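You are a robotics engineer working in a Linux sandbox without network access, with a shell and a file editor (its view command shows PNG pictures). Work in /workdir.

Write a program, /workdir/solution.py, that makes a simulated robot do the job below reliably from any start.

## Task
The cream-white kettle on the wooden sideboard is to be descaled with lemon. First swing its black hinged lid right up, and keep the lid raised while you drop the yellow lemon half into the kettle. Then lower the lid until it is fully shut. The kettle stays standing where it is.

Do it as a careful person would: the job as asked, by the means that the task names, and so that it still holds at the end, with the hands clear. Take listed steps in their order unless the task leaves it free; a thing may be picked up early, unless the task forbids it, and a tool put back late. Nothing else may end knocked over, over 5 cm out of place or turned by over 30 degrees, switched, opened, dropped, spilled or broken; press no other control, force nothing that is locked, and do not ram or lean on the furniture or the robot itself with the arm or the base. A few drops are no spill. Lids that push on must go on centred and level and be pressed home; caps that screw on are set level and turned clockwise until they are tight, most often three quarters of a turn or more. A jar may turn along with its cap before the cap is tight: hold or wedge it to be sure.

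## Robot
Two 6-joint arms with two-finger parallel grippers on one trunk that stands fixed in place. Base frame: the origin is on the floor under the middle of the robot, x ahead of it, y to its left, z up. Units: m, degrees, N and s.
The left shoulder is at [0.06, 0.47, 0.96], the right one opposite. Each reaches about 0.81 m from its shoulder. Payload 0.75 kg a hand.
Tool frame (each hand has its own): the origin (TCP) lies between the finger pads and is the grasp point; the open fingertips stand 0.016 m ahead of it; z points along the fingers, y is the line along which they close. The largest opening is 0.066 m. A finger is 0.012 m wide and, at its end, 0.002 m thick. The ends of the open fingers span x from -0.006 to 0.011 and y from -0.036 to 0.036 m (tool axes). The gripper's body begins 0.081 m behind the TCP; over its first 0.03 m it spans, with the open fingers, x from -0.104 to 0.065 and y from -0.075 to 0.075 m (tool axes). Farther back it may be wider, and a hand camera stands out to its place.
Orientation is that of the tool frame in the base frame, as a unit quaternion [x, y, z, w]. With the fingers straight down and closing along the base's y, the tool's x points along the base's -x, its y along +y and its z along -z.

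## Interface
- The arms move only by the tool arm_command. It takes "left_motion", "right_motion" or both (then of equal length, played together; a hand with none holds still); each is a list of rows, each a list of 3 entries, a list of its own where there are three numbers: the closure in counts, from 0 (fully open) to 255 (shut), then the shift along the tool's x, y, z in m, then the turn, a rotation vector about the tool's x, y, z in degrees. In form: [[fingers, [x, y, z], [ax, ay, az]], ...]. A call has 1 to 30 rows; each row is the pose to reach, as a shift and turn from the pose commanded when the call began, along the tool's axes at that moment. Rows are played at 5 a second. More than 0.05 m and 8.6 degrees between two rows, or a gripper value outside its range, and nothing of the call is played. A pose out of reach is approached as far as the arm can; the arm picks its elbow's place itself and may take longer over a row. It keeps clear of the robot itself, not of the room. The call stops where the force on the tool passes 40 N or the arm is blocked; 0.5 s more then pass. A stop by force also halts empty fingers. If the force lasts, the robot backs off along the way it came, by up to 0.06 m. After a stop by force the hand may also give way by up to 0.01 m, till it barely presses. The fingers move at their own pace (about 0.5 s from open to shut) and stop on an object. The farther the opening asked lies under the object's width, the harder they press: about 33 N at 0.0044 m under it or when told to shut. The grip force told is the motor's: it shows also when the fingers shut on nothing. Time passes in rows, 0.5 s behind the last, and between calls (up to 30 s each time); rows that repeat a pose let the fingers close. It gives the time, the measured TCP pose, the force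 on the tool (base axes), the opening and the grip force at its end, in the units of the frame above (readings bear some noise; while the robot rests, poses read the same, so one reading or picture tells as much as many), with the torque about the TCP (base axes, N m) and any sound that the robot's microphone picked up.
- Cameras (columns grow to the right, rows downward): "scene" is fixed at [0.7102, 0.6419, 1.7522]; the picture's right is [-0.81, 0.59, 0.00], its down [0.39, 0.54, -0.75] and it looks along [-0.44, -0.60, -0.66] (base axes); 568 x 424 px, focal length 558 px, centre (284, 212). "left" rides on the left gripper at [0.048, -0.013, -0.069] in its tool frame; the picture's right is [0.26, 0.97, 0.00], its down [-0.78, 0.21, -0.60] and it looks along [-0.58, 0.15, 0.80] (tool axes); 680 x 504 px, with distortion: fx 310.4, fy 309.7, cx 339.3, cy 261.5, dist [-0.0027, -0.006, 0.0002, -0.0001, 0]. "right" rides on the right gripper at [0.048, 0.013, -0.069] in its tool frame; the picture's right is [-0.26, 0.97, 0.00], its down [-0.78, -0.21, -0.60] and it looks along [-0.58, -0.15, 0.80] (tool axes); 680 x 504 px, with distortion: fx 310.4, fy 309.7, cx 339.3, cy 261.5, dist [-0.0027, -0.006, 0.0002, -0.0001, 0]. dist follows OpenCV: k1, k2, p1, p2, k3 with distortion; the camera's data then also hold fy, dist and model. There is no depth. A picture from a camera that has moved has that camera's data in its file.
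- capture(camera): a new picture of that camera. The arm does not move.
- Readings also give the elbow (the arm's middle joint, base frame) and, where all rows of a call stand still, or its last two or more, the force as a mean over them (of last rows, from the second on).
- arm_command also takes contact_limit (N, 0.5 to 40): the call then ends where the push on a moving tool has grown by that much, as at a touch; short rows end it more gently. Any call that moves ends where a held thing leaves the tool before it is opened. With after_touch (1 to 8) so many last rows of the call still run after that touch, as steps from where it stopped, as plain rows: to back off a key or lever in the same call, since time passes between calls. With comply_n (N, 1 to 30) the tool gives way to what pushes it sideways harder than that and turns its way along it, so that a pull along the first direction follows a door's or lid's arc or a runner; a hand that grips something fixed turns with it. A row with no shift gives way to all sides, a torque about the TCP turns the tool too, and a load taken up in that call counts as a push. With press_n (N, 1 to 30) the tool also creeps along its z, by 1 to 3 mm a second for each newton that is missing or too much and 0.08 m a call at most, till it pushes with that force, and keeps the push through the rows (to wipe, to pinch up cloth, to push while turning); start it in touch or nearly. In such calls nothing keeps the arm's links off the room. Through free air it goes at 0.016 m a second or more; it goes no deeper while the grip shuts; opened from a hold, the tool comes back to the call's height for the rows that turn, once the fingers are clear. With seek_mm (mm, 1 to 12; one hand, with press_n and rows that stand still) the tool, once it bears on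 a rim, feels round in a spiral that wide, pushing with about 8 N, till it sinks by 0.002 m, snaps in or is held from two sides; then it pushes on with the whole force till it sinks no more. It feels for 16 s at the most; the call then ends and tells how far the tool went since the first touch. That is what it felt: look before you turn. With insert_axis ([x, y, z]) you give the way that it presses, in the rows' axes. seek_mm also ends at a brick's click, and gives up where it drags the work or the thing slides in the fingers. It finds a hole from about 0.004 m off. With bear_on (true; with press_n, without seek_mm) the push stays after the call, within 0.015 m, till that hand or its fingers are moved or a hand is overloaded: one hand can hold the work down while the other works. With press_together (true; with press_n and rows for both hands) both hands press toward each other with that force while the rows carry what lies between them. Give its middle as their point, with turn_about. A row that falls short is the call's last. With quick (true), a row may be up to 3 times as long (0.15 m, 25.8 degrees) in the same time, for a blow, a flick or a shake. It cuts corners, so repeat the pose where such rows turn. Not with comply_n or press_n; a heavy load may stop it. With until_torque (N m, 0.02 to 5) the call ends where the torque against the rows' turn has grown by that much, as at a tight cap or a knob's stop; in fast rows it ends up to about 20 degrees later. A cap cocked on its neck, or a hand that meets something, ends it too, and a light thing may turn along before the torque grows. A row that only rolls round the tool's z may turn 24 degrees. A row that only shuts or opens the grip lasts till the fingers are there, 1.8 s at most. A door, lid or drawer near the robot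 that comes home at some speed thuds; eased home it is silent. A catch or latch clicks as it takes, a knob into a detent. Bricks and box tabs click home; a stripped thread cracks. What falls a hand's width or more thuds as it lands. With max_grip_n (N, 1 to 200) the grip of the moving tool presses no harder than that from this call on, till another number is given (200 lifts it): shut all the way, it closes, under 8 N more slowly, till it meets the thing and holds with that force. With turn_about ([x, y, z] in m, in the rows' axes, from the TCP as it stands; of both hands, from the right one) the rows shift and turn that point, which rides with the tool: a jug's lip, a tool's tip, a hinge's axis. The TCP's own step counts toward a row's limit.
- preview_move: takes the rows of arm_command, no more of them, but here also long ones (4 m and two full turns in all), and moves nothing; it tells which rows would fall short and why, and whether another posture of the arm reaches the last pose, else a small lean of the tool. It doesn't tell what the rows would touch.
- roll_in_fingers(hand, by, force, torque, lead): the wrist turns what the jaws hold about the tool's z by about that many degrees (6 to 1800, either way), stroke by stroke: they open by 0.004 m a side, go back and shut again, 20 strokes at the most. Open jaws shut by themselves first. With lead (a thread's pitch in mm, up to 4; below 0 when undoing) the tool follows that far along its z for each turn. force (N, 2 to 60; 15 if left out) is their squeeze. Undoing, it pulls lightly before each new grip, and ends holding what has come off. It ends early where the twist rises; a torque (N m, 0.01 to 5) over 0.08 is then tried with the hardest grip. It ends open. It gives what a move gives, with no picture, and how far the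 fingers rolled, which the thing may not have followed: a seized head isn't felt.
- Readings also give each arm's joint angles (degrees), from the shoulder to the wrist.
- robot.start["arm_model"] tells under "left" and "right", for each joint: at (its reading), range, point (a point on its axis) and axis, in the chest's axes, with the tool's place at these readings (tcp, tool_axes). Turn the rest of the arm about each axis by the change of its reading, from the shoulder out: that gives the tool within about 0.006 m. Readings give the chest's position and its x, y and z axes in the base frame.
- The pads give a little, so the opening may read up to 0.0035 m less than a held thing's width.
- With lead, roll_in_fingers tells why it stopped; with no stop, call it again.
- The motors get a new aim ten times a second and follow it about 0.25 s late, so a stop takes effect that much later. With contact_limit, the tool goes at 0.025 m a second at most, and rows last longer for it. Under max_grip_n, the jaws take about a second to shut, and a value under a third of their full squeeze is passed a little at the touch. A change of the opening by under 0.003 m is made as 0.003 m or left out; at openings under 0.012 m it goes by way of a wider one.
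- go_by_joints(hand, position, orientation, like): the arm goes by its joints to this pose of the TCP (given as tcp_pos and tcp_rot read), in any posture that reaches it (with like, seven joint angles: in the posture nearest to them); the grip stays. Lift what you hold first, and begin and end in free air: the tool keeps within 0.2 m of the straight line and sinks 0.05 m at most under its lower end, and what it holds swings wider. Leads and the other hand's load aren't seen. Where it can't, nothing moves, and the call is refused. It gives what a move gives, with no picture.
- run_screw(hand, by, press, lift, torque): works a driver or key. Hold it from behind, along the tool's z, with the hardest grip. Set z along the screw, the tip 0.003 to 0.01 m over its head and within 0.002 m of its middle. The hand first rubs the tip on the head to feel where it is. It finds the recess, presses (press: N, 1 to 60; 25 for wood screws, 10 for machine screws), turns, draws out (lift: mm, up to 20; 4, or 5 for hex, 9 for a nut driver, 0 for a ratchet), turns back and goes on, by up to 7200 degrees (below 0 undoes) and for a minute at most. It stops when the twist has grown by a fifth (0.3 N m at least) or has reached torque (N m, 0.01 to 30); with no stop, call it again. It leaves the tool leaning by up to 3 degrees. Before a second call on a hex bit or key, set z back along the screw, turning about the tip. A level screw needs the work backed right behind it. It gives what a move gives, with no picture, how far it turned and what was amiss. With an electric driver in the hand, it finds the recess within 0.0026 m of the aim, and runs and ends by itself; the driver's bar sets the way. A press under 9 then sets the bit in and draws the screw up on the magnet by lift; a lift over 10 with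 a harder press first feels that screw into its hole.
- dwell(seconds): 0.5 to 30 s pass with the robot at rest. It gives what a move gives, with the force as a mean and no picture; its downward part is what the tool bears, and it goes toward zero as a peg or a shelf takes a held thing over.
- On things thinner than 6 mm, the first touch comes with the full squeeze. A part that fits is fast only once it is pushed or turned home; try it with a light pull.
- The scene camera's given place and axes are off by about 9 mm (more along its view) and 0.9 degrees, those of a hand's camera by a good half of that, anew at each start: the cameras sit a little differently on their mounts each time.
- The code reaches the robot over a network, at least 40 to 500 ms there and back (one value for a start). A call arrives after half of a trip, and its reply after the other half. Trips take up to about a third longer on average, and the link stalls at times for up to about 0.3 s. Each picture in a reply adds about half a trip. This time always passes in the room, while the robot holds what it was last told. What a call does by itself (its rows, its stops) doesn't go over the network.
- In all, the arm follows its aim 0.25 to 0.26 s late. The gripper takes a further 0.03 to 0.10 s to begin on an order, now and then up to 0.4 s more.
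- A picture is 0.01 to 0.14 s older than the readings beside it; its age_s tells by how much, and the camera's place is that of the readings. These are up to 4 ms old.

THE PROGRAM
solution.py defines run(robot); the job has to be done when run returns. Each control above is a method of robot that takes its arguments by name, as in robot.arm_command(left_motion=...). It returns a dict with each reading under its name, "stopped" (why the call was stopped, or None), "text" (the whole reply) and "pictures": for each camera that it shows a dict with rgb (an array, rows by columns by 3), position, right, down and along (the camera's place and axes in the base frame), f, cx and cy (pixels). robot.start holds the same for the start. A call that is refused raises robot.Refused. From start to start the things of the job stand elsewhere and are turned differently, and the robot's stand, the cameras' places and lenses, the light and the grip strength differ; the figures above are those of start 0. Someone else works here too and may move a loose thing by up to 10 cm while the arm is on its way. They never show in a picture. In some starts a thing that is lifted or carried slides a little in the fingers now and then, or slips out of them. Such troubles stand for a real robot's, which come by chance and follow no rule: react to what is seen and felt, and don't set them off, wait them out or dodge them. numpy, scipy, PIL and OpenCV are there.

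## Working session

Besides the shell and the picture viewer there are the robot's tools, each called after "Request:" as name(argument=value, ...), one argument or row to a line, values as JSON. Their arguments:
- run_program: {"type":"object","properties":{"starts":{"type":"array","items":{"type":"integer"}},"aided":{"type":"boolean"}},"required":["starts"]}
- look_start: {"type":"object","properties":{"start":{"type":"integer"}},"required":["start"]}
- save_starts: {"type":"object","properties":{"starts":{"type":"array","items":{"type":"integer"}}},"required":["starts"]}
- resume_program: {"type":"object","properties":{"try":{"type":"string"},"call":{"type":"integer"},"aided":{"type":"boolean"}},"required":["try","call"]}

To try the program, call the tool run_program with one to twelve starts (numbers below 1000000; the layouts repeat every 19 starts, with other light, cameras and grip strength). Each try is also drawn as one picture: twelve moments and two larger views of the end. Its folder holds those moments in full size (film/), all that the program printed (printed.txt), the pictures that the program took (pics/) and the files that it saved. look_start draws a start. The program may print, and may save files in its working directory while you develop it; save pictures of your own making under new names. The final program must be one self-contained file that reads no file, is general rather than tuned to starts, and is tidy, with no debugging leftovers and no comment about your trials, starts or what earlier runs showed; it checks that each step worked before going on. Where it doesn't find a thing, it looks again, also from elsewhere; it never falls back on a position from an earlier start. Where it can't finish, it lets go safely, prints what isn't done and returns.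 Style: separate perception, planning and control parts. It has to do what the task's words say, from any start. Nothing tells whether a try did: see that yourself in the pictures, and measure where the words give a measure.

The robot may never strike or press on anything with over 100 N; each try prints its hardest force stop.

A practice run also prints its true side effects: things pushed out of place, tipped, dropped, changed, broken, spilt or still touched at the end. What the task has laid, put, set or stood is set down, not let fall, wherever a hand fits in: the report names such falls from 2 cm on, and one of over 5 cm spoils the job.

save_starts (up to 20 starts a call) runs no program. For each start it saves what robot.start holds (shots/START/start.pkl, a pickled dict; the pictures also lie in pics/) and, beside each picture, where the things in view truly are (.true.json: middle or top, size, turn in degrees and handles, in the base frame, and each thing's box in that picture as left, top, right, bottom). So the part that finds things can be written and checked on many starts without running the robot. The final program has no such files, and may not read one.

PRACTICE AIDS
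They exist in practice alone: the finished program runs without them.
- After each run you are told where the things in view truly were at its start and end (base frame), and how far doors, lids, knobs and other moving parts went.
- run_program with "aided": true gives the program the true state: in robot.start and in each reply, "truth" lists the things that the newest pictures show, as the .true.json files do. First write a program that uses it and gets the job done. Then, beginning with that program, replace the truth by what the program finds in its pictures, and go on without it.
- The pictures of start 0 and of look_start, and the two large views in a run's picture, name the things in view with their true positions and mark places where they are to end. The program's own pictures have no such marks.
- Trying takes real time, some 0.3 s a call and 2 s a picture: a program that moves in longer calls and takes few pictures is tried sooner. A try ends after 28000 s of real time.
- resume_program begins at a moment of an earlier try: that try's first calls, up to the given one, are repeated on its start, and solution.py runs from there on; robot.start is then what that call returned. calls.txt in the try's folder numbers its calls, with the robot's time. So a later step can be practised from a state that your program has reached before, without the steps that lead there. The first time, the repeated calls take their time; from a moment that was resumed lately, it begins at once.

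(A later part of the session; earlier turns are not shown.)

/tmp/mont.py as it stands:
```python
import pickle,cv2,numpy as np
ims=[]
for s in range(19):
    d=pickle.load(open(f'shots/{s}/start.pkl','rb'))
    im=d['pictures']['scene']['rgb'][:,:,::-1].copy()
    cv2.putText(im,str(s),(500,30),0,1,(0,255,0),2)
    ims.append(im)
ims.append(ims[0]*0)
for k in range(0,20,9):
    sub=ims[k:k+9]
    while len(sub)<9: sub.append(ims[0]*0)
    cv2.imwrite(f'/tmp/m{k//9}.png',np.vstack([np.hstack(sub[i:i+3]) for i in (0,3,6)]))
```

```bash
cd /workdir; cat src/3_planning.py src/4_control.py
```

```text
# ----------------------------------------------------------------------------------------------
# Planning: hands and kettle are sets of balls (x, y, z, radius); the least strained pose is chosen
# ----------------------------------------------------------------------------------------------

LEMON_IN_HAND = np.array([0.004, 0.0, TIP_AHEAD])
LEMON_HOVER = 0.13
LOW_THINGS = 0.09  # The height of cups and the like.
HOUSING = np.array([-0.104, 0.0, -0.1])
FINGER_EDGE = np.array([-0.004, 0.0, 0.007])
DROP_POINT = np.array([-0.006, 0.0, RIM_HEIGHT + 0.035])


def balls(points, radius):
    return np.c_[points, np.broadcast_to(radius, len(points))]


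def placed(at, some_balls):
    return balls(carry(at, some_balls[:, :3]), some_balls[:, 3])


def clearance(a, b):
    return (cdist(a[:, :3], b[:, :3]) - a[:, 3:] - b[:, 3]).min()


def palm_balls():
    """The gripper behind its fingers: the rail, the camera above it, the housing below it and the wrist."""
    pairs = np.array([(0.008, 0.064, -0.086, 0.016), (-0.01, 0.064, -0.086, 0.016), (0.0, 0.03, -0.088, 0.022),
                      (0.052, 0.013, -0.078, 0.018), (-0.095, 0.009, -0.111, 0.014), (-0.078, 0.009, -0.12, 0.014)])
    middle = [(-0.045, 0.0, -0.118, 0.025), (0.0, 0.0, -0.14, 0.035), (0.0, 0.0, -0.19, 0.04)]
    return np.vstack([pairs, pairs * [1, -1, 1, 1], middle])


def hand_balls(opening):
    finger = np.array([(0.004, 0.003, 0.01, 0.006), (0.002, 0.007, -0.012, 0.012),
                       (-0.002, 0.011, -0.036, 0.019), (-0.004, 0.014, -0.06, 0.024)]) + [0, opening / 2, 0, 0]
    return np.vstack([finger, finger * [1, -1, 1, 1], palm_balls()])


def kettle_balls():
    """The body with its rim, handle and switch."""
    bearings = np.arange(0.0, 360, 15)
    wall = [balls((body_radius(height) - 0.02) * ring(bearings) + height * Z, 0.02)
            for height in np.linspace(0.02, 0.175, 9)]
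    switch = [(0.055, -0.097, 0.022, 0.025)]
    return np.vstack(wall + [balls(rim_curve(bearings)[0], 0.003), balls(handle_curve(), 0.012), switch])


def lid_balls(angle):
    lid = np.vstack([radius * ring(np.arange(0.0, 360, 15)) + LID_HEIGHT * Z for radius in (0.025, LID_RADIUS - 0.003)])
    lid[:, 0] = np.maximum(lid[:, 0], LID_FRONT + 0.003)
    return placed(lid_swing(angle), balls(lid, 0.005))


def shortfall(value, wanted):
    """Zero while the value is as large as wanted, one where nothing is left of it."""
    return max(0.0, 1 - value / wanted) ** 2


def strain(model, tool, flipped):
    """Grows as a pose nears the end of the arm's reach, a joint's limit or the straight wrist; 1 is at it."""
    joints = model.joints(tool, flipped)
    travel_left = np.minimum(joints - JOINT_LOW, JOINT_HIGH - joints).min()
    return (shortfall(model.spare_reach(tool) - 0.002, 0.015) + shortfall(travel_left - 3, 12)
            + shortfall(abs(joints[4]) - 8, 15))


def joint_torques(model, joints, force, couple):
    """The torques with which the joints exert a force at the TCP and a couple."""
    tool = model.tool(joints)
    return np.array([dot(force, (near - tool)[:3, 3]) + dot(couple, np.radians(turn_of(near @ inverse(tool))))
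                     for near in map(model.tool, joints + np.degrees(1e-4) * np.eye(6))]) / 1e-4


def holding(point, in_hand, heading, dip, roll=0.0):
    """The tool pose that has this point at a place between its fingers."""
    axes = pointing(heading, dip, roll)
    return pose(axes, point - axes @ in_hand)


def stood_off(tool, back, up):
    """The tool pose drawn back level, against the way it points, and raised."""
    return shifted(tool, up * Z - back * ring(bearing(tool[:, 2])))


def knob_in_hand(dip):
    """Where the knob sits between the pads: as deep as the fingers' lower edges allow over the lid."""
    return np.array([np.interp(dip, (6, 12), (0.002, 0.0035)), 0.0, np.interp(dip, (6, 12), (0.008, 0.004))])


def plan_knob_grip(model, kettle, top, wrist_ways):
    """A grip on the knob, from the side, that can follow the lid up to `top` and then leaves the mouth free.

    The outstretched arm is kept turned toward the middle, away from what stands to the sides.
    Gives the tool pose in the frame of the shut kettle, and the way the wrist is bent for it.
    """
    palm, body = palm_balls(), kettle_balls()
    over_mouth = balls(DROP_POINT + np.outer([0.0, 0.04, 0.08], Z), 0.04)
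    swings = [lid_swing(angle) for angle in np.linspace(0, top - 2, 5)]

    def cost(grip, dip, flipped):
        tools = [kettle @ swing @ grip for swing in swings]
        outward = sum(shortfall(SENSE[model.side] * bearing(wrist_place(tool) - SHOULDER[model.side]) - 23, 6)
                      for tool in tools)
        room = min(clearance(placed(swing @ grip, palm), body) for swing in swings)
        free = clearance(placed(lid_swing(LID_OPEN) @ grip, palm), over_mouth)
        return (10 * max(strain(model, tool, flipped) for tool in tools) + 3 * shortfall(dip - 3, 8)
                + 20 * shortfall(room, 0.022) + 2 * shortfall(free, 0.06) + 25 * outward
                + 2 * shortfall(model.spare_reach(tools[0]), 0.06) + 0.3 * (grip[0, 2] ** 2 + grip[2, 2] ** 2))

    options = []
    for flank, skew, dip, flipped in product((-90, 90), range(-40, 41, 2), (6, 8, 10, 12, 15), wrist_ways):
        grip = holding(KNOB, knob_in_hand(dip), flank + skew, dip)
        if model.spare_reach(kettle @ grip) > -0.05:
            options.append((cost(grip, dip, flipped), grip, flipped))
    return min(options, key=lambda option: option[0], default=(0, None, None))[1:]


def plan_hold_down(model, kettle, obstacles):
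    """The tool pose that lays the lower edge of the shut fingers across the spout, clear of the lid."""
    palm, point = palm_balls(), carry(kettle, SPOUT)
    outward = bearing(point - SHOULDER[model.side])

    def cost(tool, skew, dip):
        tools = (tool, stood_off(tool, 0.04, 0.04))
        return (10 * max(strain(model, t, False) for t in tools) + ((dip - 22) / 15) ** 2
                + (wrap(bearing(tool[:, 2]) - outward) / 90) ** 2 + (skew / 120) ** 2
                + 10 * shortfall(min(clearance(placed(t, palm), obstacles) for t in tools), 0.025))

    options = []
    for skew, dip in product(range(-100, 101, 5), (20, 25, 30)):
        tool = holding(point, FINGER_EDGE, bearing(kettle[:, 0]) + skew, dip)
        options.append((cost(tool, skew, dip), tool))
    return min(options, key=lambda option: option[0])[1]


def knob_approach(side, kettle, grip, share, back, up):
    """A pose on the way to the knob, turned by a share of the angle to the arm's own direction."""
    tool, knob = kettle @ grip, carry(kettle, KNOB)
    swing = share * wrap(bearing(knob - SHOULDER[side]) - bearing(tool[:, 2]))
    return turned_about(knob, swing * Z) @ stood_off(tool, back, up)


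def plan_drop(model, kettle, obstacles, coming_from):
    """The tool pose that holds the lemon over the mouth, with the jaws level and the camera looking in."""
    hand = hand_balls(OPENING)
    point = carry(kettle, DROP_POINT)
    outward = bearing(point - SHOULDER[model.side])

    def cost(tool, dip, roll):
        tools = (tool, drop_approach(tool))
        twist = model.joints(tool, False)[5] - model.joints(coming_from, False)[5]
        return (10 * max(strain(model, t, False) for t in tools) + ((dip - 40) / 40) ** 2 + (roll / 25) ** 2
                + (twist / 250) ** 2
                + 10 * shortfall(min(clearance(placed(t, hand), obstacles) for t in tools), 0.025))

    options = []
    for skew, dip, roll in product(range(-50, 51, 5), range(20, 56, 5), (-10, 0, 10)):
        tool = holding(point, LEMON_IN_HAND - 0.01 * Z, outward + skew, dip, roll)
        options.append((cost(tool, dip, roll), tool))
    return min(options, key=lambda option: option[0])[1]


def drop_approach(drop):
    return stood_off(drop, 0.07, 0.03)


def pinching(point, axes):
    """The tool pose whose fingertips come down to the point's level on both sides of it."""
    return pose(axes, point - axes @ LEMON_IN_HAND + 0.005 * abs(axes[2, 0]) * Z)


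def plan_lemon_grip(model, point, kettle, obstacles, failed):
    """The tool pose for taking the lemon from above, unlike those that have failed at this place.

    The jaws close across the sideboard, where there is most room, and the palm stays over low things.
    """
    hand = hand_balls(OPENING)
    inward = -90.0 * np.sign(point[1] - kettle[1, 3])

    def cost(tool, skew, dip):
        tools = [shifted(tool, height * Z) for height in np.linspace(0, LEMON_HOVER, 4)]
        housing = carry(tool, HOUSING)
        over_top = np.interp(housing[0] - point[0], (-0.1, 0), (0, 1))
        overhang = over_top * shortfall(housing[2] - TOP_HEIGHT - LOW_THINGS, 0.025)
        alike = sum(np.exp(-np.sum(np.divide(gap(tool, other), (0.04, 45.0)) ** 2)) for other in failed)
        return (10 * max(strain(model, t, False) for t in tools[:3]) + (skew / 60) ** 2 + ((dip - 100) / 30) ** 2
                + 10 * shortfall(min(clearance(placed(t, hand), obstacles) for t in tools), 0.025)
                + 1.5 * overhang + 12 * alike)

    options = []
    for skew, dip in product(range(-120, 121, 10), (50, 60, 70, 80, 90, 95, 100)):
        tool = pinching(point, pointing(inward + skew, dip))
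        options.append((cost(tool, skew, dip), tool))
    return min(options, key=lambda option: option[0])[1]


def plan_route(model, start, end, obstacles):
    """Joint waypoints from start to end, with a detour where the direct way passes too near to something.

    The detour leads upward and along the sideboard, never out over its front edge.
    """
    hand = np.vstack([hand_balls(OPENING), [*LEMON_IN_HAND, LEMON_RADIUS]])
    middle = model.tool((start + end) / 2)
    away = np.sign(middle[1, 3] - obstacles[:, 1].mean()) * Y

    def cost(via):
        steps = np.vstack([np.linspace(start, via, 8)[2:], np.linspace(via, end, 8)[1:-2]])
        room = min(clearance(placed(model.tool(joints), hand), obstacles) for joints in steps)
        return 10 * shortfall(room, 0.04) + np.linalg.norm(via - (start + end) / 2) / 100

    detours = [model.joints(shifted(middle, out * away + up * Z), False)
               for out, up in product((0, 0.04, 0.08), repeat=2)]
    return [min([(start + end) / 2] + detours, key=cost), end]


def lookout(waist):
    """Joint angles that hold the hand high and drawn in, with its camera on the sideboard."""
    return np.array([waist, -35.0, 85.0, 0.0, 112.0, 0.0])


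# ----------------------------------------------------------------------------------------------
# Control: joint paths with the joints' sag and friction made up for
# ----------------------------------------------------------------------------------------------

# The most that the tool moves (m) and turns (degrees) in one row.
ROW_LIMIT, BRISK, STEADY, GENTLE = (0.046, 8.0), (0.03, 6.0), (0.015, 4.0), (0.005, 2.5)
OPEN, SHUT = 0, 255
MOVING_JOINTS = [0, 1, 3, 4, 5, 6]
STIFFNESS = np.array([3.0, 4.6, 4.0, 2.0, 1.5, 0.18])  # N m for each degree that a joint is off its aim.


class Setback(Exception):
    """A step did not work."""


class Link:
    """The way to the robot. It keeps the newest readings and all sounds."""

    def __init__(self, robot):
        self.robot, self.readings, self.sounds = robot, dict(robot.start), []

    def call(self, name, **arguments):
        try:
            reply = getattr(self.robot, name)(**arguments)
        except self.robot.Refused as refusal:
            raise Setback(f"{name} was refused: {refusal}") from refusal
        self.readings.update(reply)
        if reply.get("heard"):
            self.sounds.append(str(reply["heard"]))
        return reply

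    def capture(self, camera):
        return self.call("capture", camera=camera)["pictures"][camera]

    def heard(self, sound):
        return any(sound in text for text in self.sounds)


class Arm:
    """One arm and its camera. A joint comes to rest at: command + sag - play * the way it last moved."""

    def __init__(self, link, side):
        self.link, self.side, self.model = link, side, ArmModel(side)
        self.closure = OPEN
        self.home = self.aim = self.command = self.joints
        self.sag, self.way = np.zeros(6), np.zeros(6)
        self.play = np.array([0.3, 0.9, 0.5, 0.4, 0.3, 0.2])
        self.way_out = []
        self.finger_views = [link.readings["pictures"][side]]
        self.mount = self.given_mount = inverse(self.tool) @ Picture(self.finger_views[0]).pose

    @property
    def joints(self):
        return np.array(self.link.readings[f"{self.side}_joint angles"], float)[MOVING_JOINTS]

    @property
    def width(self):
        return self.link.readings[f"{self.side}_grip_width"]

    def holds(self, narrowest, widest):
        return self.closure == SHUT and narrowest < self.width < widest

    @property
    def tool(self):
        return self.model.tool(self.joints)

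    @property
    def flipped(self):
        return self.joints[4] < 0

    def look(self):
        """A picture of the hand's camera, and the camera's pose in the room."""
        data = self.link.capture(self.side)
        if self.closure == OPEN and len(self.finger_views) < 5:
            self.finger_views.append(data)
            self.mount = find_mount(self.finger_views, self.given_mount)
        picture = Picture(data)
        picture.hide_fingers(self.mount, self.width)
        if self.closure == SHUT:
            picture.free *= 1 - cv2.dilate(yellow_mask(picture), np.ones((15, 15)))
        return picture, self.tool @ self.mount

    def spaced(self, first, waypoints, pace):
        """The joint waypoints with as many more between them as the pace needs."""
        path = []
        for last in waypoints:
            count = 1
            while True:
                steps = np.linspace(first, last, count + 1)
                tools = [tool_pose(self.side, joints) for joints in steps]
                excess = max(np.max(np.divide(gap(a, b), pace)) for a, b in zip(tools, tools[1:]))
                if excess <= 1:
                    break
                count = max(count + 1, int(count * excess))
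            path += list(steps[1:])
            first = last
        return path

    def send(self, commands, **options):
        commands = self.spaced(self.command, commands, ROW_LIMIT)
        for first in range(0, len(commands), 20):
            batch = commands[first:first + 20]
            origin = inverse(tool_pose(self.side, self.command))
            steps = [origin @ tool_pose(self.side, joints) for joints in batch]
            rows = [[self.closure, step[:3, 3].tolist(), turn_of(step).tolist()] for step in steps]
            reply = self.link.call("arm_command", **{f"{self.side}_motion": rows}, **options)
            if reply["stopped"]:
                self.aim = self.command = self.joints
                raise Setback(f"the {self.side} arm was stopped: {reply['stopped']}")
            self.command = batch[-1]

    def follow(self, waypoints, pace, free=True):
        """Pass the joint waypoints. A move through free air also corrects the sag and the play."""
        first = expected = self.joints if free else self.aim
        last_way, command, commands = self.way, self.command, []
        for joints in self.spaced(first, np.clip(waypoints, JOINT_LOW + 2, JOINT_HIGH - 2), pace):
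            moves = np.abs(joints - expected) > 0.08
            self.way = np.where(moves, np.sign(joints - expected), self.way)
            expected = np.where(moves, joints, expected)
            command = np.where(moves, joints - self.sag + self.way * self.play, command)
            commands.append(command)
        self.aim = expected
        self.send(commands + [command])
        if free:
            surprise = np.where(expected != first, self.joints - expected, 0)
            turned_back = (self.way * last_way < 0) & (np.abs(expected - first).max() < 6)
            self.sag = self.sag + np.where(turned_back, surprise / 2, surprise)
            self.play = np.clip(self.play - turned_back * self.way * surprise / 2, 0, 2)

    def swing(self, *tools, pace=BRISK):
        """Go through these poses by the joints' shortest ways."""
        self.follow([self.model.joints(tool, self.flipped) for tool in tools], pace)

    def line(self, tool, pace=STEADY, free=True):
        count = int(np.max(np.divide(gap(self.tool, tool), BRISK))) + 1
        tools = [between(self.tool, tool, (k + 1) / count) for k in range(count)]
        self.follow([self.model.joints(step, self.flipped) for step in tools], pace, free)

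    def ease_to(self, tool, via, within):
        """Come to a pose from `via`, and again till it is met: the friction acts alike each time. Gives the miss.

        Each try aims further by what the last fell short, so a hand that something holds up soon gives up.
        """
        free_sag, way, beyond = self.sag, unit((tool - via)[:3, 3]), 0.0
        for attempt in range(6):
            if attempt:
                self.line(via, GENTLE, free=False)
            self.line(tool, GENTLE)
            miss, twist = gap(self.tool, tool)
            beyond += dot((tool - self.tool)[:3, 3], way)
            note("ease", (self.tool - tool)[:3, 3] * 1000, twist)
            if beyond > 0.014:
                self.sag = free_sag
                break
            if max(miss, twist / 1000) < within * (1 + 0.25 * attempt):
                break
        return miss

    def push(self, force, couple):
        """Load what the hand holds: each joint is aimed beyond its place, past its friction, for its share."""
        torques = joint_torques(self.model, self.aim, force, couple)
        self.way = np.sign(torques)
        self.send([self.aim - self.sag + self.way * self.play + torques / STIFFNESS] * 2)

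    def relax(self):
        """Stay where the hand has got to, without load."""
        self.aim = self.joints
        self.push(np.zeros(3), np.zeros(3))

    def learn_play(self):
        """Rock every joint a little, upward and back."""
        rest = self.joints
        for share in (0.5, 1.0, 0.5, 0.0):
            self.follow([rest + share * np.array([2.0, -3.0, -3.0, 4.0, 4.0, 4.0])], STEADY)

    def back_out(self):
        """Leave a tight place by the poses that were noted on the way in."""
        while self.way_out:
            self.line(self.way_out[-1])
            self.way_out.pop()

    def parked(self):
        """Joint angles that hold the hand high and drawn in, with the wrist left as it is."""
        return np.r_[lookout(25.0)[:3], self.joints[3:]]

    def bend_wrist(self, flipped, waist):
        """Draw the arm in high over the room's things, and bend the wrist the wanted way."""
        if flipped == self.flipped:
            return
        upright, over = np.array([waist, -30, 85, 0, 60, 0.0]), np.array([waist, -30, 85, -120, -50, -60.0])
        self.follow([upright if flipped else over], BRISK)
        joints = over if flipped else upright
        tool = tool_pose(self.side, joints)
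        self.link.call("go_by_joints", hand=self.side, position=tool[:3, 3].tolist(),
                       orientation=Rotation.from_matrix(tool[:3, :3]).as_quat().tolist(),
                       like=np.insert(joints, 2, 0.0).tolist())
        self.aim, self.command = self.joints, joints
        if flipped != self.flipped:
            raise Setback(f"the {self.side} wrist did not turn over")

    def go_home(self):
        """Return to the pose of the start, where the arm is out of the scene camera's view."""
        if np.abs(self.joints - self.home).max() > 5:
            self.bend_wrist(False, 25.0)
            self.follow([lookout(25.0), self.home], BRISK)

    def grip(self, closure, **options):
        self.closure = closure
        self.send([self.command] * 4, **options)

    def release(self):
        if self.closure != OPEN:
            self.grip(OPEN)
```

```bash
cd /workdir; cat src/5_task.py
```

```text
# ----------------------------------------------------------------------------------------------
# The job
# ----------------------------------------------------------------------------------------------

# Poses on the way to the knob, each as (share of the turn, back, up).
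FAR_FROM_KNOB, NEAR_KNOB, OVER_KNOB = (0.5, 0.09, 0.09), (0.25, 0.005, 0.045), (0.06, 0.0, 0.017)
KNOB_WIDTHS, LEMON_WIDTHS = (0.016, 0.028), (0.02, 0.062)
LEMON_SQUEEZE = 14
CATCH_FORCES = range(2, 37, 2)
LID_FREE = 12.0  # A hand that has got this far up the arc has the lid off its catch.
ARM_GIVE = 1.2  # Degrees of the arc that the free hand goes for each newton that it is set to push with.
MOST_SETBACKS = 8


def note(*a):
    print(*[np.round(x, 3 if np.abs(x).max() < 1 else 1).tolist() if isinstance(x, (np.ndarray, float)) else x for x in a], file=open("notes.txt", "a"))


class Job:
    def __init__(self, robot):
        self.link = Link(robot)
        self.arms = {side: Arm(self.link, side) for side in SHOULDER}
        self.lid_arm, self.lemon_arm = self.arms["right"], self.arms["left"]
        self.kettle = self.knob_grip = self.lemon = self.lemon_grip = self.shut_gap = None
        self.kettle_searches, self.failed_grips = 0, []
        self.lid_at = 0.0
        self.kettle_located = self.lid_in_hand = self.lid_up = False
        self.mouth_seen = self.over_mouth = self.lemon_in = False
        self.lid_shut = True

    # Finding things

    def views(self):
        """The scene camera's picture, then those of the free hands from several places."""
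        arms = [arm for arm in (self.lemon_arm, self.lid_arm) if arm.closure == OPEN]
        for arm in arms:
            arm.go_home()
        picture = Picture(self.link.capture("scene"))
        yield picture, picture.pose
        for waist, arm in product((50.0, 25.0, 70.0), arms):
            arm.follow([lookout(waist)], BRISK)
            yield arm.look()

    def locate_kettle(self):
        """Find the kettle. Every third search passes over the scene camera, in case it misleads."""
        self.kettle_searches += 1
        for view in islice(self.views(), int(self.kettle_searches % 3 == 0), None):
            kettle, support = find_kettle(*view)
            note("kettle", kettle[:2, 3], bearing(kettle[:, 0]), support)
            if support > 0.6:
                break
        else:
            raise Setback("the kettle was not found")
        if self.kettle is None or np.max(np.divide(gap(kettle, self.kettle), (0.015, 8.0))) > 1:
            self.kettle = kettle
            for arm in self.arms.values():
                arm.model = ArmModel(arm.side)
        self.kettle_located = True

    def lemons_seen(self, picture, camera):
        """Pinch points of what looks like the lemon on the sideboard, the likeliest first."""
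        eye, body = camera[:3, 3], placed(self.kettle, kettle_balls())
        fits = [fit_lemon(picture, camera, place) for place in lemon_places(picture, camera)[:4]
                if clearance(balls(np.linspace(eye, place, 100), 0.0), body) > -0.005]
        note("lemons", *[np.r_[point, 0.99 * support] for point, support in fits])
        return [point for point, support in sorted(fits, key=lambda fit: -fit[1]) if support > 0.45]

    def locate_lemon(self):
        """Find the lemon. One that left the hand over the mouth and does not lie outside is in the kettle."""
        for picture, camera in islice(self.views(), 2 if self.over_mouth else None):
            for point in self.lemons_seen(picture, camera):
                self.lemon = on_level(camera[:3, 3], point - camera[:3, 3], TOP_HEIGHT)
                if self.over_mouth:
                    self.over_mouth = False
                    raise Setback("the lemon fell beside the kettle")
                return
        if not self.over_mouth:
            raise Setback("the lemon was not found")
        self.lemon_in = True

    def sight_kettle(self, arm, shape, doubt, least=0.45, landmark=KNOB):
        """Correct the arm's model by a look at the kettle. Gives the picture and its camera in the kettle's frame."""
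        picture, camera = arm.look()
        fit = fit_kettle(picture, inverse(self.kettle) @ camera, shape, doubt)
        seen = self.kettle @ fit.camera @ inverse(arm.mount)
        note("sight", arm.side, round(fit.support, 2), fit.count, (seen - arm.tool)[:3, 3] * 1000, gap(seen, arm.tool)[1])
        if fit.support < least or fit.count < 25 or gap(seen, arm.tool)[0] > 1.5 * doubt.reach:
            raise Setback(f"the {arm.side} camera does not show the kettle as expected")
        arm.model.add_sighting(arm.joints, seen, carry(self.kettle, landmark))
        return picture, fit.camera

    def sight_lemon(self):
        """Correct the lemon's place by a look from above. Gives how far off it was."""
        for point in self.lemons_seen(*self.lemon_arm.look()):
            off, self.lemon = np.linalg.norm(point - self.lemon), point
            return off
        raise Setback("the lemon is not where it was seen")

    # The lid

    def holds_knob(self):
        return self.lid_arm.holds(*KNOB_WIDTHS)

    def check_knob(self):
        if not self.holds_knob():
            raise Setback("the knob is not in the fingers")

    def toward_knob(self, stage):
        return knob_approach(self.lid_arm.side, self.kettle, self.knob_grip, *stage)

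    def on_arc(self, angle):
        return self.kettle @ lid_swing(angle) @ self.knob_grip

    def held_lid_angle(self):
        lever = carry(inverse(self.kettle) @ self.lid_arm.tool @ inverse(self.knob_grip), KNOB) - HINGE
        rest = KNOB - HINGE
        return np.degrees(np.arctan2(lever[2], -lever[0]) - np.arctan2(rest[2], -rest[0]))

    def plan_knob_grip(self, top, any_wrist=False):
        wrist_ways = (False, True) if any_wrist else (self.lid_arm.flipped,)
        self.knob_grip, flipped = plan_knob_grip(self.lid_arm.model, self.kettle, top, wrist_ways)
        if self.knob_grip is None:
            raise Setback("the lid is out of reach")
        return flipped

    def face_knob(self):
        """Bring the hand toward the knob, and anew if its camera shows the kettle turned otherwise than thought."""
        arm = self.lid_arm
        for _ in range(3):
            arm.bend_wrist(self.plan_knob_grip(LID_OPEN, any_wrist=True), 50.0)
            arm.swing(self.toward_knob(FAR_FROM_KNOB))
            picture, camera = arm.look()
            fit = fit_kettle(picture, inverse(self.kettle) @ camera, shut_outline, ANY_TURN)
            twist = turn_of(camera @ inverse(self.kettle @ fit.camera))[2]
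            note("twist", twist, fit.support, fit.count)
            if abs(twist) < 7 or fit.support < 0.6:
                return
            self.kettle = self.kettle @ pose(turn(twist * Z))

    def take_knob(self):
        arm = self.lid_arm
        self.face_knob()
        arm.learn_play()
        arm.model.sightings.clear()
        view = self.sight_kettle(arm, shut_outline, ROUGH, least=0.55)
        if self.lid_shut:
            self.shut_gap = lid_gap(*view)
        self.plan_knob_grip(LID_FREE + 15)
        note("grip", bearing(self.knob_grip[:, 2]), np.degrees(np.arcsin(-self.knob_grip[2, 2])), arm.flipped, arm.play, self.shut_gap)
        arm.way_out = [self.toward_knob(FAR_FROM_KNOB), self.toward_knob(NEAR_KNOB)]
        arm.line(self.toward_knob(NEAR_KNOB))
        self.sight_kettle(arm, shut_outline, CLOSE)
        self.close_on_knob(shut_outline, 0.0)

    def close_on_knob(self, shape, angle):
        arm = self.lid_arm
        arm.line(self.toward_knob(OVER_KNOB), GENTLE)
        self.sight_kettle(arm, shape, CLOSE)
        arm.way_out = [self.toward_knob(FAR_FROM_KNOB), self.toward_knob(NEAR_KNOB)]
        if arm.ease_to(self.on_arc(angle), self.toward_knob(OVER_KNOB), 0.0013) > 0.004:
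            raise Setback("the fingers do not get down to the knob")
        self.lid_at = angle
        arm.grip(SHUT)
        note("knob", arm.width, (arm.tool - self.on_arc(angle))[:3, 3] * 1000)
        self.check_knob()

    def follow_arc(self, goal):
        arm = self.lid_arm
        angles = np.linspace(self.lid_at, goal, int(abs(goal - self.lid_at) / 2.4) + 2)[1:]
        try:
            arm.follow([arm.model.joints(self.on_arc(angle), arm.flipped) for angle in angles], GENTLE, free=False)
        except Setback:
            self.lid_at = self.held_lid_angle()
            raise
        self.lid_at = goal
        off = inverse(self.on_arc(self.held_lid_angle())) @ arm.tool
        note("lid", goal, round(self.held_lid_angle(), 1), arm.width, (off[:3, 3] * 1000).round(1), turn_of(off).round(1), round(np.linalg.norm(self.link.readings[f"{arm.side}_force"])))

    def swing_lid(self, goal):
        for angle in np.linspace(self.lid_at, goal, int(abs(goal - self.lid_at) / 21) + 2)[1:]:
            self.follow_arc(angle)
            self.check_knob()
            if abs(self.held_lid_angle() - angle) > 12:
                self.lid_in_hand = False
                raise Setback("the lid does not follow the hand")

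    def work_catch(self, way, done):
        """Pull (way 1) or press (way -1) the lid ever harder, and turn it that way. Tells if done() came."""
        arm, (toward_hinge, hinge_axis) = self.lid_arm, self.kettle[:3, :2].T
        for force in CATCH_FORCES:
            gone = max(0.0, way * (self.held_lid_angle() - self.lid_at))
            load = max(2.0, force - gone / ARM_GIVE)
            arm.aim = arm.model.joints(self.on_arc(self.lid_at + way * gone), arm.flipped)
            with suppress(Setback):  # The joints' friction alone can stop a call.
                arm.push(load * unit(way * Z + 0.2 * toward_hinge), way * min(0.2 * load, 1.2) * hinge_axis)
            off = inverse(self.on_arc(self.held_lid_angle())) @ arm.tool
            note("catch", way * force, round(self.held_lid_angle(), 1), arm.width, (off[:3, 3] * 1000).round(), turn_of(off).round(), np.array(self.link.readings[f"{arm.side}_force"]).round(), ((self.lemon_arm.tool - self.rest)[:3, 3] * 1000).round() if way > 0 else "")
            self.check_knob()
            came = done()
            if came:
                break
        arm.relax()
        self.lid_at = self.held_lid_angle()
        note("relaxed", self.lid_at)
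        return came

    def hold_kettle_down(self):
        """Lay the free hand's fingers on the spout: the catch may hold more than the kettle weighs."""
        arm = self.lemon_arm
        self.sight_from_afar(plan_hold_down(arm.model, self.kettle, self.obstacles()), covered_outline)
        rest = plan_hold_down(arm.model, self.kettle, self.obstacles())
        near, over = stood_off(rest, 0.04, 0.04), shifted(rest, 0.015 * Z)
        arm.way_out = [stood_off(rest, 0.1, 0.07)]
        arm.line(near)
        self.sight_kettle(arm, covered_outline, CLOSE)
        arm.grip(SHUT)
        arm.way_out.append(near)
        if arm.ease_to(over, near, 0.004) > 0.008:
            raise Setback("the fingers do not get over the spout")
        arm.way_out.append(over)
        for depth in (0.012, 0.02):
            aim = shifted(rest, -depth * Z)
            arm.line(aim, GENTLE, free=False)
            note("spout", (arm.tool - rest)[:3, 3] * 1000)
            self.rest = arm.tool
            if arm.tool[2, 3] - aim[2, 3] > 0.006:
                return
        raise Setback("the fingers missed the spout")

    def highest_lid_angle(self):
        angles = np.arange(LID_OPEN, LID_OPEN - 8, -0.5)
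        return next((a for a in angles if self.lid_arm.model.spare_reach(self.on_arc(a)) > 0.002), angles[-1])

    def rehearse_swing(self):
        """Go through the lid's arc with the open hand and look at the kettle, for the arm reads falsely as it bends."""
        def over_arc(angle):
            return shifted(self.on_arc(angle), 0.006 * Z)

        arm = self.lid_arm
        arm.model.sightings.clear()
        arm.line(self.toward_knob(OVER_KNOB), GENTLE)
        self.sight_kettle(arm, ajar_outline, CLOSE)
        arm.line(self.toward_knob(NEAR_KNOB))
        self.plan_knob_grip(LID_OPEN)
        for angles in ((30, 40), (50, 60, 70, self.highest_lid_angle() - 3)):
            arm.swing(*map(over_arc, angles), pace=STEADY)
            with suppress(Setback):
                self.sight_kettle(arm, ajar_outline, SLIGHT, landmark=carry(lid_swing(angles[-1]), KNOB))
        self.plan_knob_grip(LID_OPEN)
        note("grip", bearing(self.knob_grip[:, 2]), np.degrees(np.arcsin(-self.knob_grip[2, 2])), arm.model.offsets, self.highest_lid_angle())
        arm.swing(*map(over_arc, (70, 60, 50, 40, 30)), self.toward_knob(NEAR_KNOB), pace=STEADY)

    def free_catch(self):
        """Pull the lid off its catch and rest it there. The pull twists the knob in the pads, so it is gripped anew."""
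        def lid_has_risen():
            kettle_lift = max(0.0, self.lemon_arm.tool[2, 3] - spout_height)
            return self.held_lid_angle() - np.degrees(kettle_lift / np.linalg.norm(KNOB - HINGE)) > LID_FREE

        self.take_knob()
        self.hold_kettle_down()
        self.lid_shut = self.mouth_seen = False
        spout_height = self.lemon_arm.tool[2, 3]
        freed = self.work_catch(1, lid_has_risen)
        self.link.sounds.clear()
        self.follow_arc(LID_AJAR + 2.5)
        self.lid_arm.release()
        if not freed:
            raise Setback("the lid does not come off its catch")
        self.lemon_arm.back_out()
        self.lemon_arm.release()
        self.rehearse_swing()
        self.close_on_knob(ajar_outline, LID_AJAR)
        if self.link.heard("click"):
            raise Setback("the lid has latched again")
        self.lid_in_hand = True

    def raise_lid(self):
        self.swing_lid(self.highest_lid_angle())
        if self.held_lid_angle() < LID_OPEN - 10:
            self.lid_in_hand = False
            raise Setback("the lid does not go right up")
        self.lid_up = True

    def leave_knob(self):
        """Open the fingers and rise. A raised lid is first brought down with them."""
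        arm = self.lid_arm
        self.lid_in_hand = self.lid_up = False
        if not self.holds_knob():
            arm.release()
        if self.lid_at > 12:
            self.follow_arc(LID_AJAR + 2 if self.holds_knob() else 12.0)
        arm.release()
        self.lid_at = 0.0
        arm.back_out()

    def shut_lid(self):
        """Lower the lid and press it till its catch clicks."""
        self.lid_up = False
        if self.lid_in_hand:
            self.check_knob()
            self.swing_lid(LID_AJAR)
        else:
            self.take_knob()
        clicked = self.work_catch(-1, lambda: self.link.heard("click"))
        self.leave_knob()
        ajar = lid_gap(*self.sight_kettle(self.lid_arm, shut_outline, ROUGH)) - self.shut_gap
        note("ajar", ajar, self.link.sounds)
        if ajar > (0.8 if clicked else 0.5) * LID_AJAR:
            self.link.sounds.clear()
            raise Setback("the lid is not fully shut")
        self.lid_shut = True

    # The lemon

    def holds_lemon(self):
        return self.lemon_arm.holds(*LEMON_WIDTHS)

    def check_lemon(self):
        if not self.holds_lemon():
            raise Setback("the lemon is not in the fingers")

    def obstacles(self):
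        """What the hand that brings the lemon keeps away from."""
        other = placed(self.lid_arm.tool, hand_balls(self.lid_arm.width)) + [0, 0, 0, 0.02]
        return np.vstack([placed(self.kettle, np.vstack([kettle_balls(), lid_balls(self.lid_at)])), other])

    def travel(self, tool, pace=BRISK):
        arm = self.lemon_arm
        arm.follow(plan_route(arm.model, arm.joints, arm.model.joints(tool, False), self.obstacles()), pace)

    def plan_lemon_grip(self):
        self.lemon_grip = plan_lemon_grip(self.lemon_arm.model, self.lemon, self.kettle, self.obstacles(),
                                          self.failed_grips)

    def plan_drop(self):
        return plan_drop(self.lemon_arm.model, self.kettle, self.obstacles(), self.lemon_grip)

    def sight_from_afar(self, goal, shape):
        """Bring the free hand toward a pose at the kettle, as far as it is safe before it has seen the kettle."""
        arm = self.lemon_arm
        arm.model.sightings.clear()
        for back, up in ((0.1, 0.07), (0.14, 0.1), (0.05, 0.11)):
            self.travel(stood_off(goal, back, up))
            try:
                self.sight_kettle(arm, shape, ROUGH, least=0.5)
            except Setback:
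                continue
            arm.learn_play()
            return
        self.lid_in_hand = False
        raise Setback("the kettle is not where it was expected")

    def sight_mouth(self):
        self.plan_lemon_grip()
        self.sight_from_afar(self.plan_drop(), body_outline)
        self.mouth_seen = True

    def pinch_lemon(self):
        """Come down on the lemon, looking on the way, and shut the fingers on it."""
        arm, axes = self.lemon_arm, self.lemon_grip[:3, :3]
        for height in (0.07, 0.035):
            above = shifted(pinching(self.lemon, axes), height * Z)
            arm.line(above)
            if self.sight_lemon() > 0.015:
                raise Setback("the lemon has moved")
        self.lemon_grip = pinching(self.lemon, axes)
        if arm.ease_to(self.lemon_grip, above, 0.0035) > 0.01:
            raise Setback("the fingers do not get down to the sideboard")
        arm.grip(SHUT, max_grip_n=LEMON_SQUEEZE)
        note("lemon width", arm.width)
        self.check_lemon()
        arm.line(shifted(self.lemon_grip, 0.02 * Z), GENTLE)
        self.check_lemon()

    def take_lemon(self):
        arm = self.lemon_arm
        for _ in range(3):
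            self.plan_lemon_grip()
            self.travel(shifted(self.lemon_grip, LEMON_HOVER * Z))
            if self.sight_lemon() < 0.035:
                break
        self.plan_lemon_grip()
        note("lemon grip", bearing(self.lemon_grip[:, 0]), np.degrees(np.arcsin(self.lemon_grip[2, 0])))
        arm.way_out = [shifted(self.lemon_grip, LEMON_HOVER * Z)]
        try:
            self.pinch_lemon()
        except Setback:
            self.failed_grips.append(self.lemon_grip)
            raise
        arm.back_out()
        self.check_lemon()

    def drop_lemon(self):
        arm = self.lemon_arm
        drop = self.plan_drop()
        self.travel(drop_approach(drop), STEADY)
        self.check_lemon()
        self.check_knob()
        arm.way_out = [stood_off(drop, 0.1, 0.05)]
        try:
            if arm.ease_to(drop, drop_approach(drop), 0.006) > 0.012:
                raise Setback("the hand does not get to the mouth")
            self.check_lemon()
            self.check_knob()
            note("lemon width", arm.width)
            arm.grip(OPEN)
        finally:
            from_axis = carry(inverse(self.kettle) @ arm.tool, LEMON_IN_HAND)[:2]
            self.over_mouth = not self.holds_lemon() and np.linalg.norm(from_axis) < RIM_RADIUS
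        note("dropped", self.link.sounds)
        self.withdraw_lemon_arm()

    def withdraw_lemon_arm(self):
        arm = self.lemon_arm
        if not self.holds_lemon() and arm.width > 0.004:
            arm.release()
        arm.back_out()
        if not self.holds_lemon():
            self.lemon = None
            arm.release()
            arm.follow([arm.parked()], BRISK)

    def put_lemon_back(self):
        arm = self.lemon_arm
        if self.holds_lemon():
            arm.way_out = [shifted(self.lemon_grip, LEMON_HOVER * Z)]
            self.travel(arm.way_out[0], STEADY)
            arm.line(shifted(self.lemon_grip, 0.02 * Z))
            arm.line(shifted(self.lemon_grip, 0.002 * Z), GENTLE)
            arm.grip(OPEN)
            self.withdraw_lemon_arm()

    # The order of things

    def share_out_work(self):
        """The hand on the lemon's side of the kettle brings the lemon, the other one works the lid."""
        sides = ("right", "left") if self.lemon[1] > self.kettle[1, 3] - 0.05 else ("left", "right")
        self.lid_arm, self.lemon_arm = (self.arms[side] for side in sides)

    def open_lid(self):
        if self.knob_grip is None:
            self.share_out_work()
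        if not self.lid_in_hand:
            self.free_catch()
        self.raise_lid()

    def withdraw_lid_arm(self):
        self.leave_knob()
        self.lid_arm.follow([self.lid_arm.parked()], BRISK)

    def recover(self):
        """Draw back whichever hand is not holding the lid as it should; what is not held is sought anew."""
        self.withdraw_lemon_arm()
        if not (self.holds_knob() and self.lid_in_hand):
            self.withdraw_lid_arm()
            self.kettle_located = False

    def next_step(self):
        if self.holds_lemon() and not self.lid_up:
            return self.put_lemon_back
        if not self.kettle_located:
            return self.locate_kettle
        if self.lemon_in:
            return None if self.lid_shut else self.shut_lid
        if self.lemon is None:
            return self.locate_lemon
        if not self.lid_up:
            return self.open_lid
        if not self.mouth_seen:
            return self.sight_mouth
        return self.drop_lemon if self.holds_lemon() else self.take_lemon

    def work(self):
        setbacks, step = 0, self.next_step()
        while step and setbacks < MOST_SETBACKS:
            try:
                step()
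                step = self.next_step()
            except Setback as setback:
                print(f"Setback: {setback}.")
                note("SETBACK", str(setback)[:70])
                setbacks, step = setbacks + 1, self.recover

    def finish(self):
        """Leave everything at rest with the hands clear, and tell what is not done."""
        steps = [self.withdraw_lid_arm]
        if not (self.lemon_in and self.lid_shut):
            lid_steps = [self.shut_lid] if self.lid_in_hand else []
            steps = [self.withdraw_lemon_arm, self.put_lemon_back] + lid_steps + steps
        for step in steps:
            try:
                step()
            except Setback as setback:
                print(f"Setback: {setback}.")
        if not self.lemon_in:
            print("Not done: the lemon is not in the kettle.")
        if not self.lid_shut:
            print("Not done: the lid is not fully shut.")


def run(robot):
    job = Job(robot)
    try:
        job.work()
    finally:
        job.finish()
```

```bash
cd /workdir; cat dev/wrap.py dev/fault.py dev/load.py dev/mont.py dev/tk.py; ls runs/027_start307/pics | tail -20; cat runs/027_start307/notes.txt | tail -30
```

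```text
import pickle as _pickle
_run = run


class _Log:
    def __init__(self, robot):
        self._robot, self.log = robot, [("start", {}, robot.start)]
        self.start, self.Refused = robot.start, robot.Refused

    def __getattr__(self, name):
        def call(**kw):
            reply = getattr(self._robot, name)(**kw)
            self.log.append((name, kw, reply))
            return reply
        return call


def run(robot):
    log = _Log(robot)
    try:
        _run(log)
    finally:
        _pickle.dump(log.log, open("log.pkl", "wb"))


_n = [0]


def _draw(pic, cam, outline, text):
    im = (255 * pic.rgb[:, :, ::-1] ** 0.6).astype(np.uint8).copy()
    for u in pic.project(cam, outline.points):
        ok = sample(pic.free, u[None])[0] > 0.5
        cv2.circle(im, tuple((np.clip(u, -99, 2000) * 8).astype(int)), 9, (0, 255, 0) if ok else (255, 0, 0), -1, cv2.LINE_AA, 3)
    cv2.putText(im, "%d %s" % (_n[0], text), (5, 22), 0, 0.8, (0, 255, 255), 2)
    cv2.imwrite("fit%02d.jpg" % _n[0], im)
    _n[0] += 1


_fk, _fl = fit_kettle, fit_lemon


def fit_kettle(picture, camera, shape, *a):
    f = _fk(picture, camera, shape, *a)
    _draw(picture, f.camera, shape(f.camera[:3, 3]), "%.2f %d" % (f.support, f.count))
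    return f


def fit_lemon(picture, camera, place):
    r = _fl(picture, camera, place)
    _draw(picture, shifted(camera, -r[0]), lemon_outline(camera[:3, 3] - r[0]), "%.2f" % r[1])
    return r


def _truth(job, name):
    t = job.link.robot.capture(camera="scene")["truth"]
    t = t["things"] if isinstance(t, dict) else t
    return [{k: v for k, v in x.items() if k != "box"} for x in t if x["name"] == name]


_done = set()
_drop, _views = Job.drop_lemon, Job.views


def _fault_drop(self):
    arm = self.lemon_arm
    kind = FAULTS[int(round(self.link.robot.start["left_joint angles"][0] * 0 + _which(self))) % len(FAULTS)]
    if kind not in _done:
        _done.add(kind)
        note("FAULT", kind)
        print("FAULT", kind)
        if kind == "carry":
            goal = drop_approach(self.plan_drop())
            self.travel(between(arm.tool, goal, 0.7), STEADY)
            arm.grip(OPEN); arm.grip(SHUT)
        if kind == "flip":
            p = arm.tool[:3, 3].copy(); p[2] = 1.03
            arm.swing(pose(pointing(-60, 35), p), pace=STEADY)
            arm.swing(pose(pointing(-60, 10, 0), p + 0.02 * Z), pace=STEADY)
            arm.swing(pose(pointing(-60, -15, 0), p + 0.06 * Z), pace=STEADY)
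            arm.grip(OPEN); arm.grip(SHUT)
        if kind == "rim":
            d = self.plan_drop()
            self.travel(drop_approach(d), STEADY)
            arm.way_out = [stood_off(d, 0.1, 0.05)]
            arm.line(stood_off(d, 0.055, 0.02))
            arm.grip(OPEN); arm.grip(SHUT)
        if kind == "knob":
            self.lid_arm.grip(OPEN)
            self.lid_arm.link.call("dwell", seconds=1.0)
            self.lid_arm.grip(SHUT)
            note("knob width", self.lid_arm.width, _truth(self, "kettle lid"))
        note("truth", _truth(self, "lemon half"))
        self.check_lemon()
    _drop(self)


def _which(job):
    return int(sum(np.asarray(job.link.robot.start["pictures"]["scene"]["position"]) * 1e4))


Job.drop_lemon = _fault_drop
import glob,pickle,json,time,sys
sys.path.insert(0,'/workdir/dev')
exec(''.join(open(f).read() for f in sorted(glob.glob('/workdir/src/[0-9]_*.py'))))
from mont import mont
np.set_printoptions(precision=3,suppress=True,linewidth=200)
def start(s): return pickle.load(open(f'/workdir/shots/{s}/start.pkl','rb'))
def truth(s):
    t=json.load(open(f'/workdir/shots/{s}/pics/000_scene.true.json'))['things']
    l=[x for x in t if x['name']=='kettle lid'][0];ax=unit(np.array(l['axis']));Rk=np.array([np.cross(ax,Z),ax,Z]).T
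    m=[x for x in t if x['name']=='lemon half']
    return pose(Rk,np.array(l['pivot'])-Rk@HINGE),(np.array(m[0]['centre'])-0.015*Z if m else None),t
def read_pose(d,h): return pose(Rotation.from_quat(d[h+'_tcp_rot']).as_matrix(),d[h+'_tcp_pos'])
def overlay(pic,cam,outline,g=0.6):
    im=(255*pic.rgb[:,:,::-1]**g).astype(np.uint8).copy()
    for u in pic.project(cam,outline.points): cv2.circle(im,tuple((np.clip(u,-99,2000)*8).astype(int)),9,(0,255,0),-1,cv2.LINE_AA,3)
    return im
import sys,cv2,numpy as np
def mont(ims,cols=3,scale=1.0,out='/tmp/m.png',gamma=1.0):
    h=max(i.shape[0] for i in ims);w=max(i.shape[1] for i in ims)
    ims=[cv2.copyMakeBorder(i,0,h-i.shape[0],0,w-i.shape[1],0) for i in ims]
    while len(ims)%cols: ims.append(ims[0]*0)
    M=np.vstack([np.hstack(ims[i:i+cols]) for i in range(0,len(ims),cols)])
    if gamma!=1: M=(255*(M/255.)**gamma).astype(np.uint8)
    if scale!=1: M=cv2.resize(M,None,fx=scale,fy=scale,interpolation=cv2.INTER_AREA if scale<1 else cv2.INTER_CUBIC)
    cv2.imwrite(out,M)
if __name__=='__main__':
    cols,scale,g=int(sys.argv[1]),float(sys.argv[2]),float(sys.argv[3])
    ims=[]
    for f in sys.argv[4:]:
        i=cv2.imread(f);cv2.putText(i,f.split('/')[-1][:-4],(5,20),0,0.7,(0,255,0),2);ims.append(i)
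    mont(ims,cols,scale,gamma=g)
from load import *
import os
from multiprocessing import Pool
cv2.setNumThreads(1)
def one(s):
    d=start(s);K,L,_=truth(s);pic=Picture(d['pictures']['scene'])
    k,sup=find_kettle(pic,pic.pose)
    eye,body=pic.pose[:3,3],placed(k,kettle_balls())
    fits=[fit_lemon(pic,pic.pose,p) for p in lemon_places(pic,pic.pose)[:4] if clearance(balls(np.linspace(eye,p,100),0.0),body)>-0.005]
    fits=sorted(fits,key=lambda f:-f[1])
    le=None
    if fits and L is not None: le=np.linalg.norm(on_level(eye,fits[0][0]-eye,TOP_HEIGHT)[:2]-L[:2])*1000
    return '%d(%d) k %.0f %.0f s%.2f | l %s %s'%(s,s%19,gap(k,K)[0]*1000,gap(k,K)[1],sup,'%.0f'%le if le is not None else None,' '.join('%.2f'%f[1] for f in fits))
if __name__=='__main__':
    S=sorted([int(x) for x in sys.argv[1:]] or range(200,257),key=lambda s:(s%19,s))
    with Pool(2) as p: R=p.map(one,S)
    for i in range(0,len(R),3): print('  ||  '.join(R[i:i+3]))
168_left.json
168_left.png
171_scene.json
171_scene.png
173_left.json
173_left.png
175_left.json
175_left.png
177_left.json
177_left.png
180_scene.json
180_scene.png
182_left.json
182_left.png
184_left.json
184_left.png
186_left.json
186_left.png
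203_right.json
203_right.png
lemons
lemons
SETBACK the lemon was not found
lemons
lemons
lemons
lemons
SETBACK the lemon was not found
lemons
lemons
lemons
lemons
SETBACK the lemon was not found
lemons
lemons
lemons
lemons
SETBACK the lemon was not found
lid 62.2 61.0 0.023 [-0.1, -1.8, -1.4] [-0.0, 1.0, 0.1] 9
lid 42.4 43.0 0.023 [0.3, -1.2, -0.1] [-0.5, -0.1, -0.8] 19
lid 22.7 23.2 0.023 [0.2, -0.5, 0.2] [-0.6, -0.4, -0.8] 28
lid 2.9 2.9 0.023 [0.0, 1.1, 1.0] [-0.3, -0.3, -0.2] 30
catch -2 0.9 0.023 [-0.0, 1.0, 1.0] [0.0, 1.0, -1.0] [4.0, 13.0, 9.0] 
catch -4 0.5 0.023 [-0.0, 1.0, 1.0] [0.0, 0.0, -3.0] [-4.0, -18.0, 1.0] 
catch -6 0.3 0.022 [-0.0, 2.0, 1.0] [0.0, 0.0, -4.0] [2.0, -1.0, 10.0] 
catch -8 -0.5 0.022 [-0.0, 2.0, 1.0] [0.0, 0.0, -5.0] [3.0, 4.0, 12.0] 
catch -10 -0.9 0.022 [-0.0, 2.0, 0.0] [-0.0, 0.0, -6.0] [-2.0, -11.0, 7.0] 
relaxed -1.1
sight right 0.56 85 [1.1, -0.9, 0.5] 1.8
ajar 1.0 ['thud', 'click']
```

```bash
cd /workdir; grep -n "FAULT\|truth" runs/027_start307/notes.txt; python3 dev/mont.py 2 0.9 1 runs/027_start307/pics/122_scene.png runs/027_start307/pics/124_left.png runs/027_start307/pics/126_left.png runs/027_start307/pics/128_left.png
```

```text
46:FAULT flip
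47:truth [{'name': 'lemon half', 'centre': [0.346, 0.316, 0.915], 'size': [0.058, 0.058, 0.03], 'yaw': 147.0, 'tilt': 180, 'foot_top_z': [0.9, 0.93]}]
```

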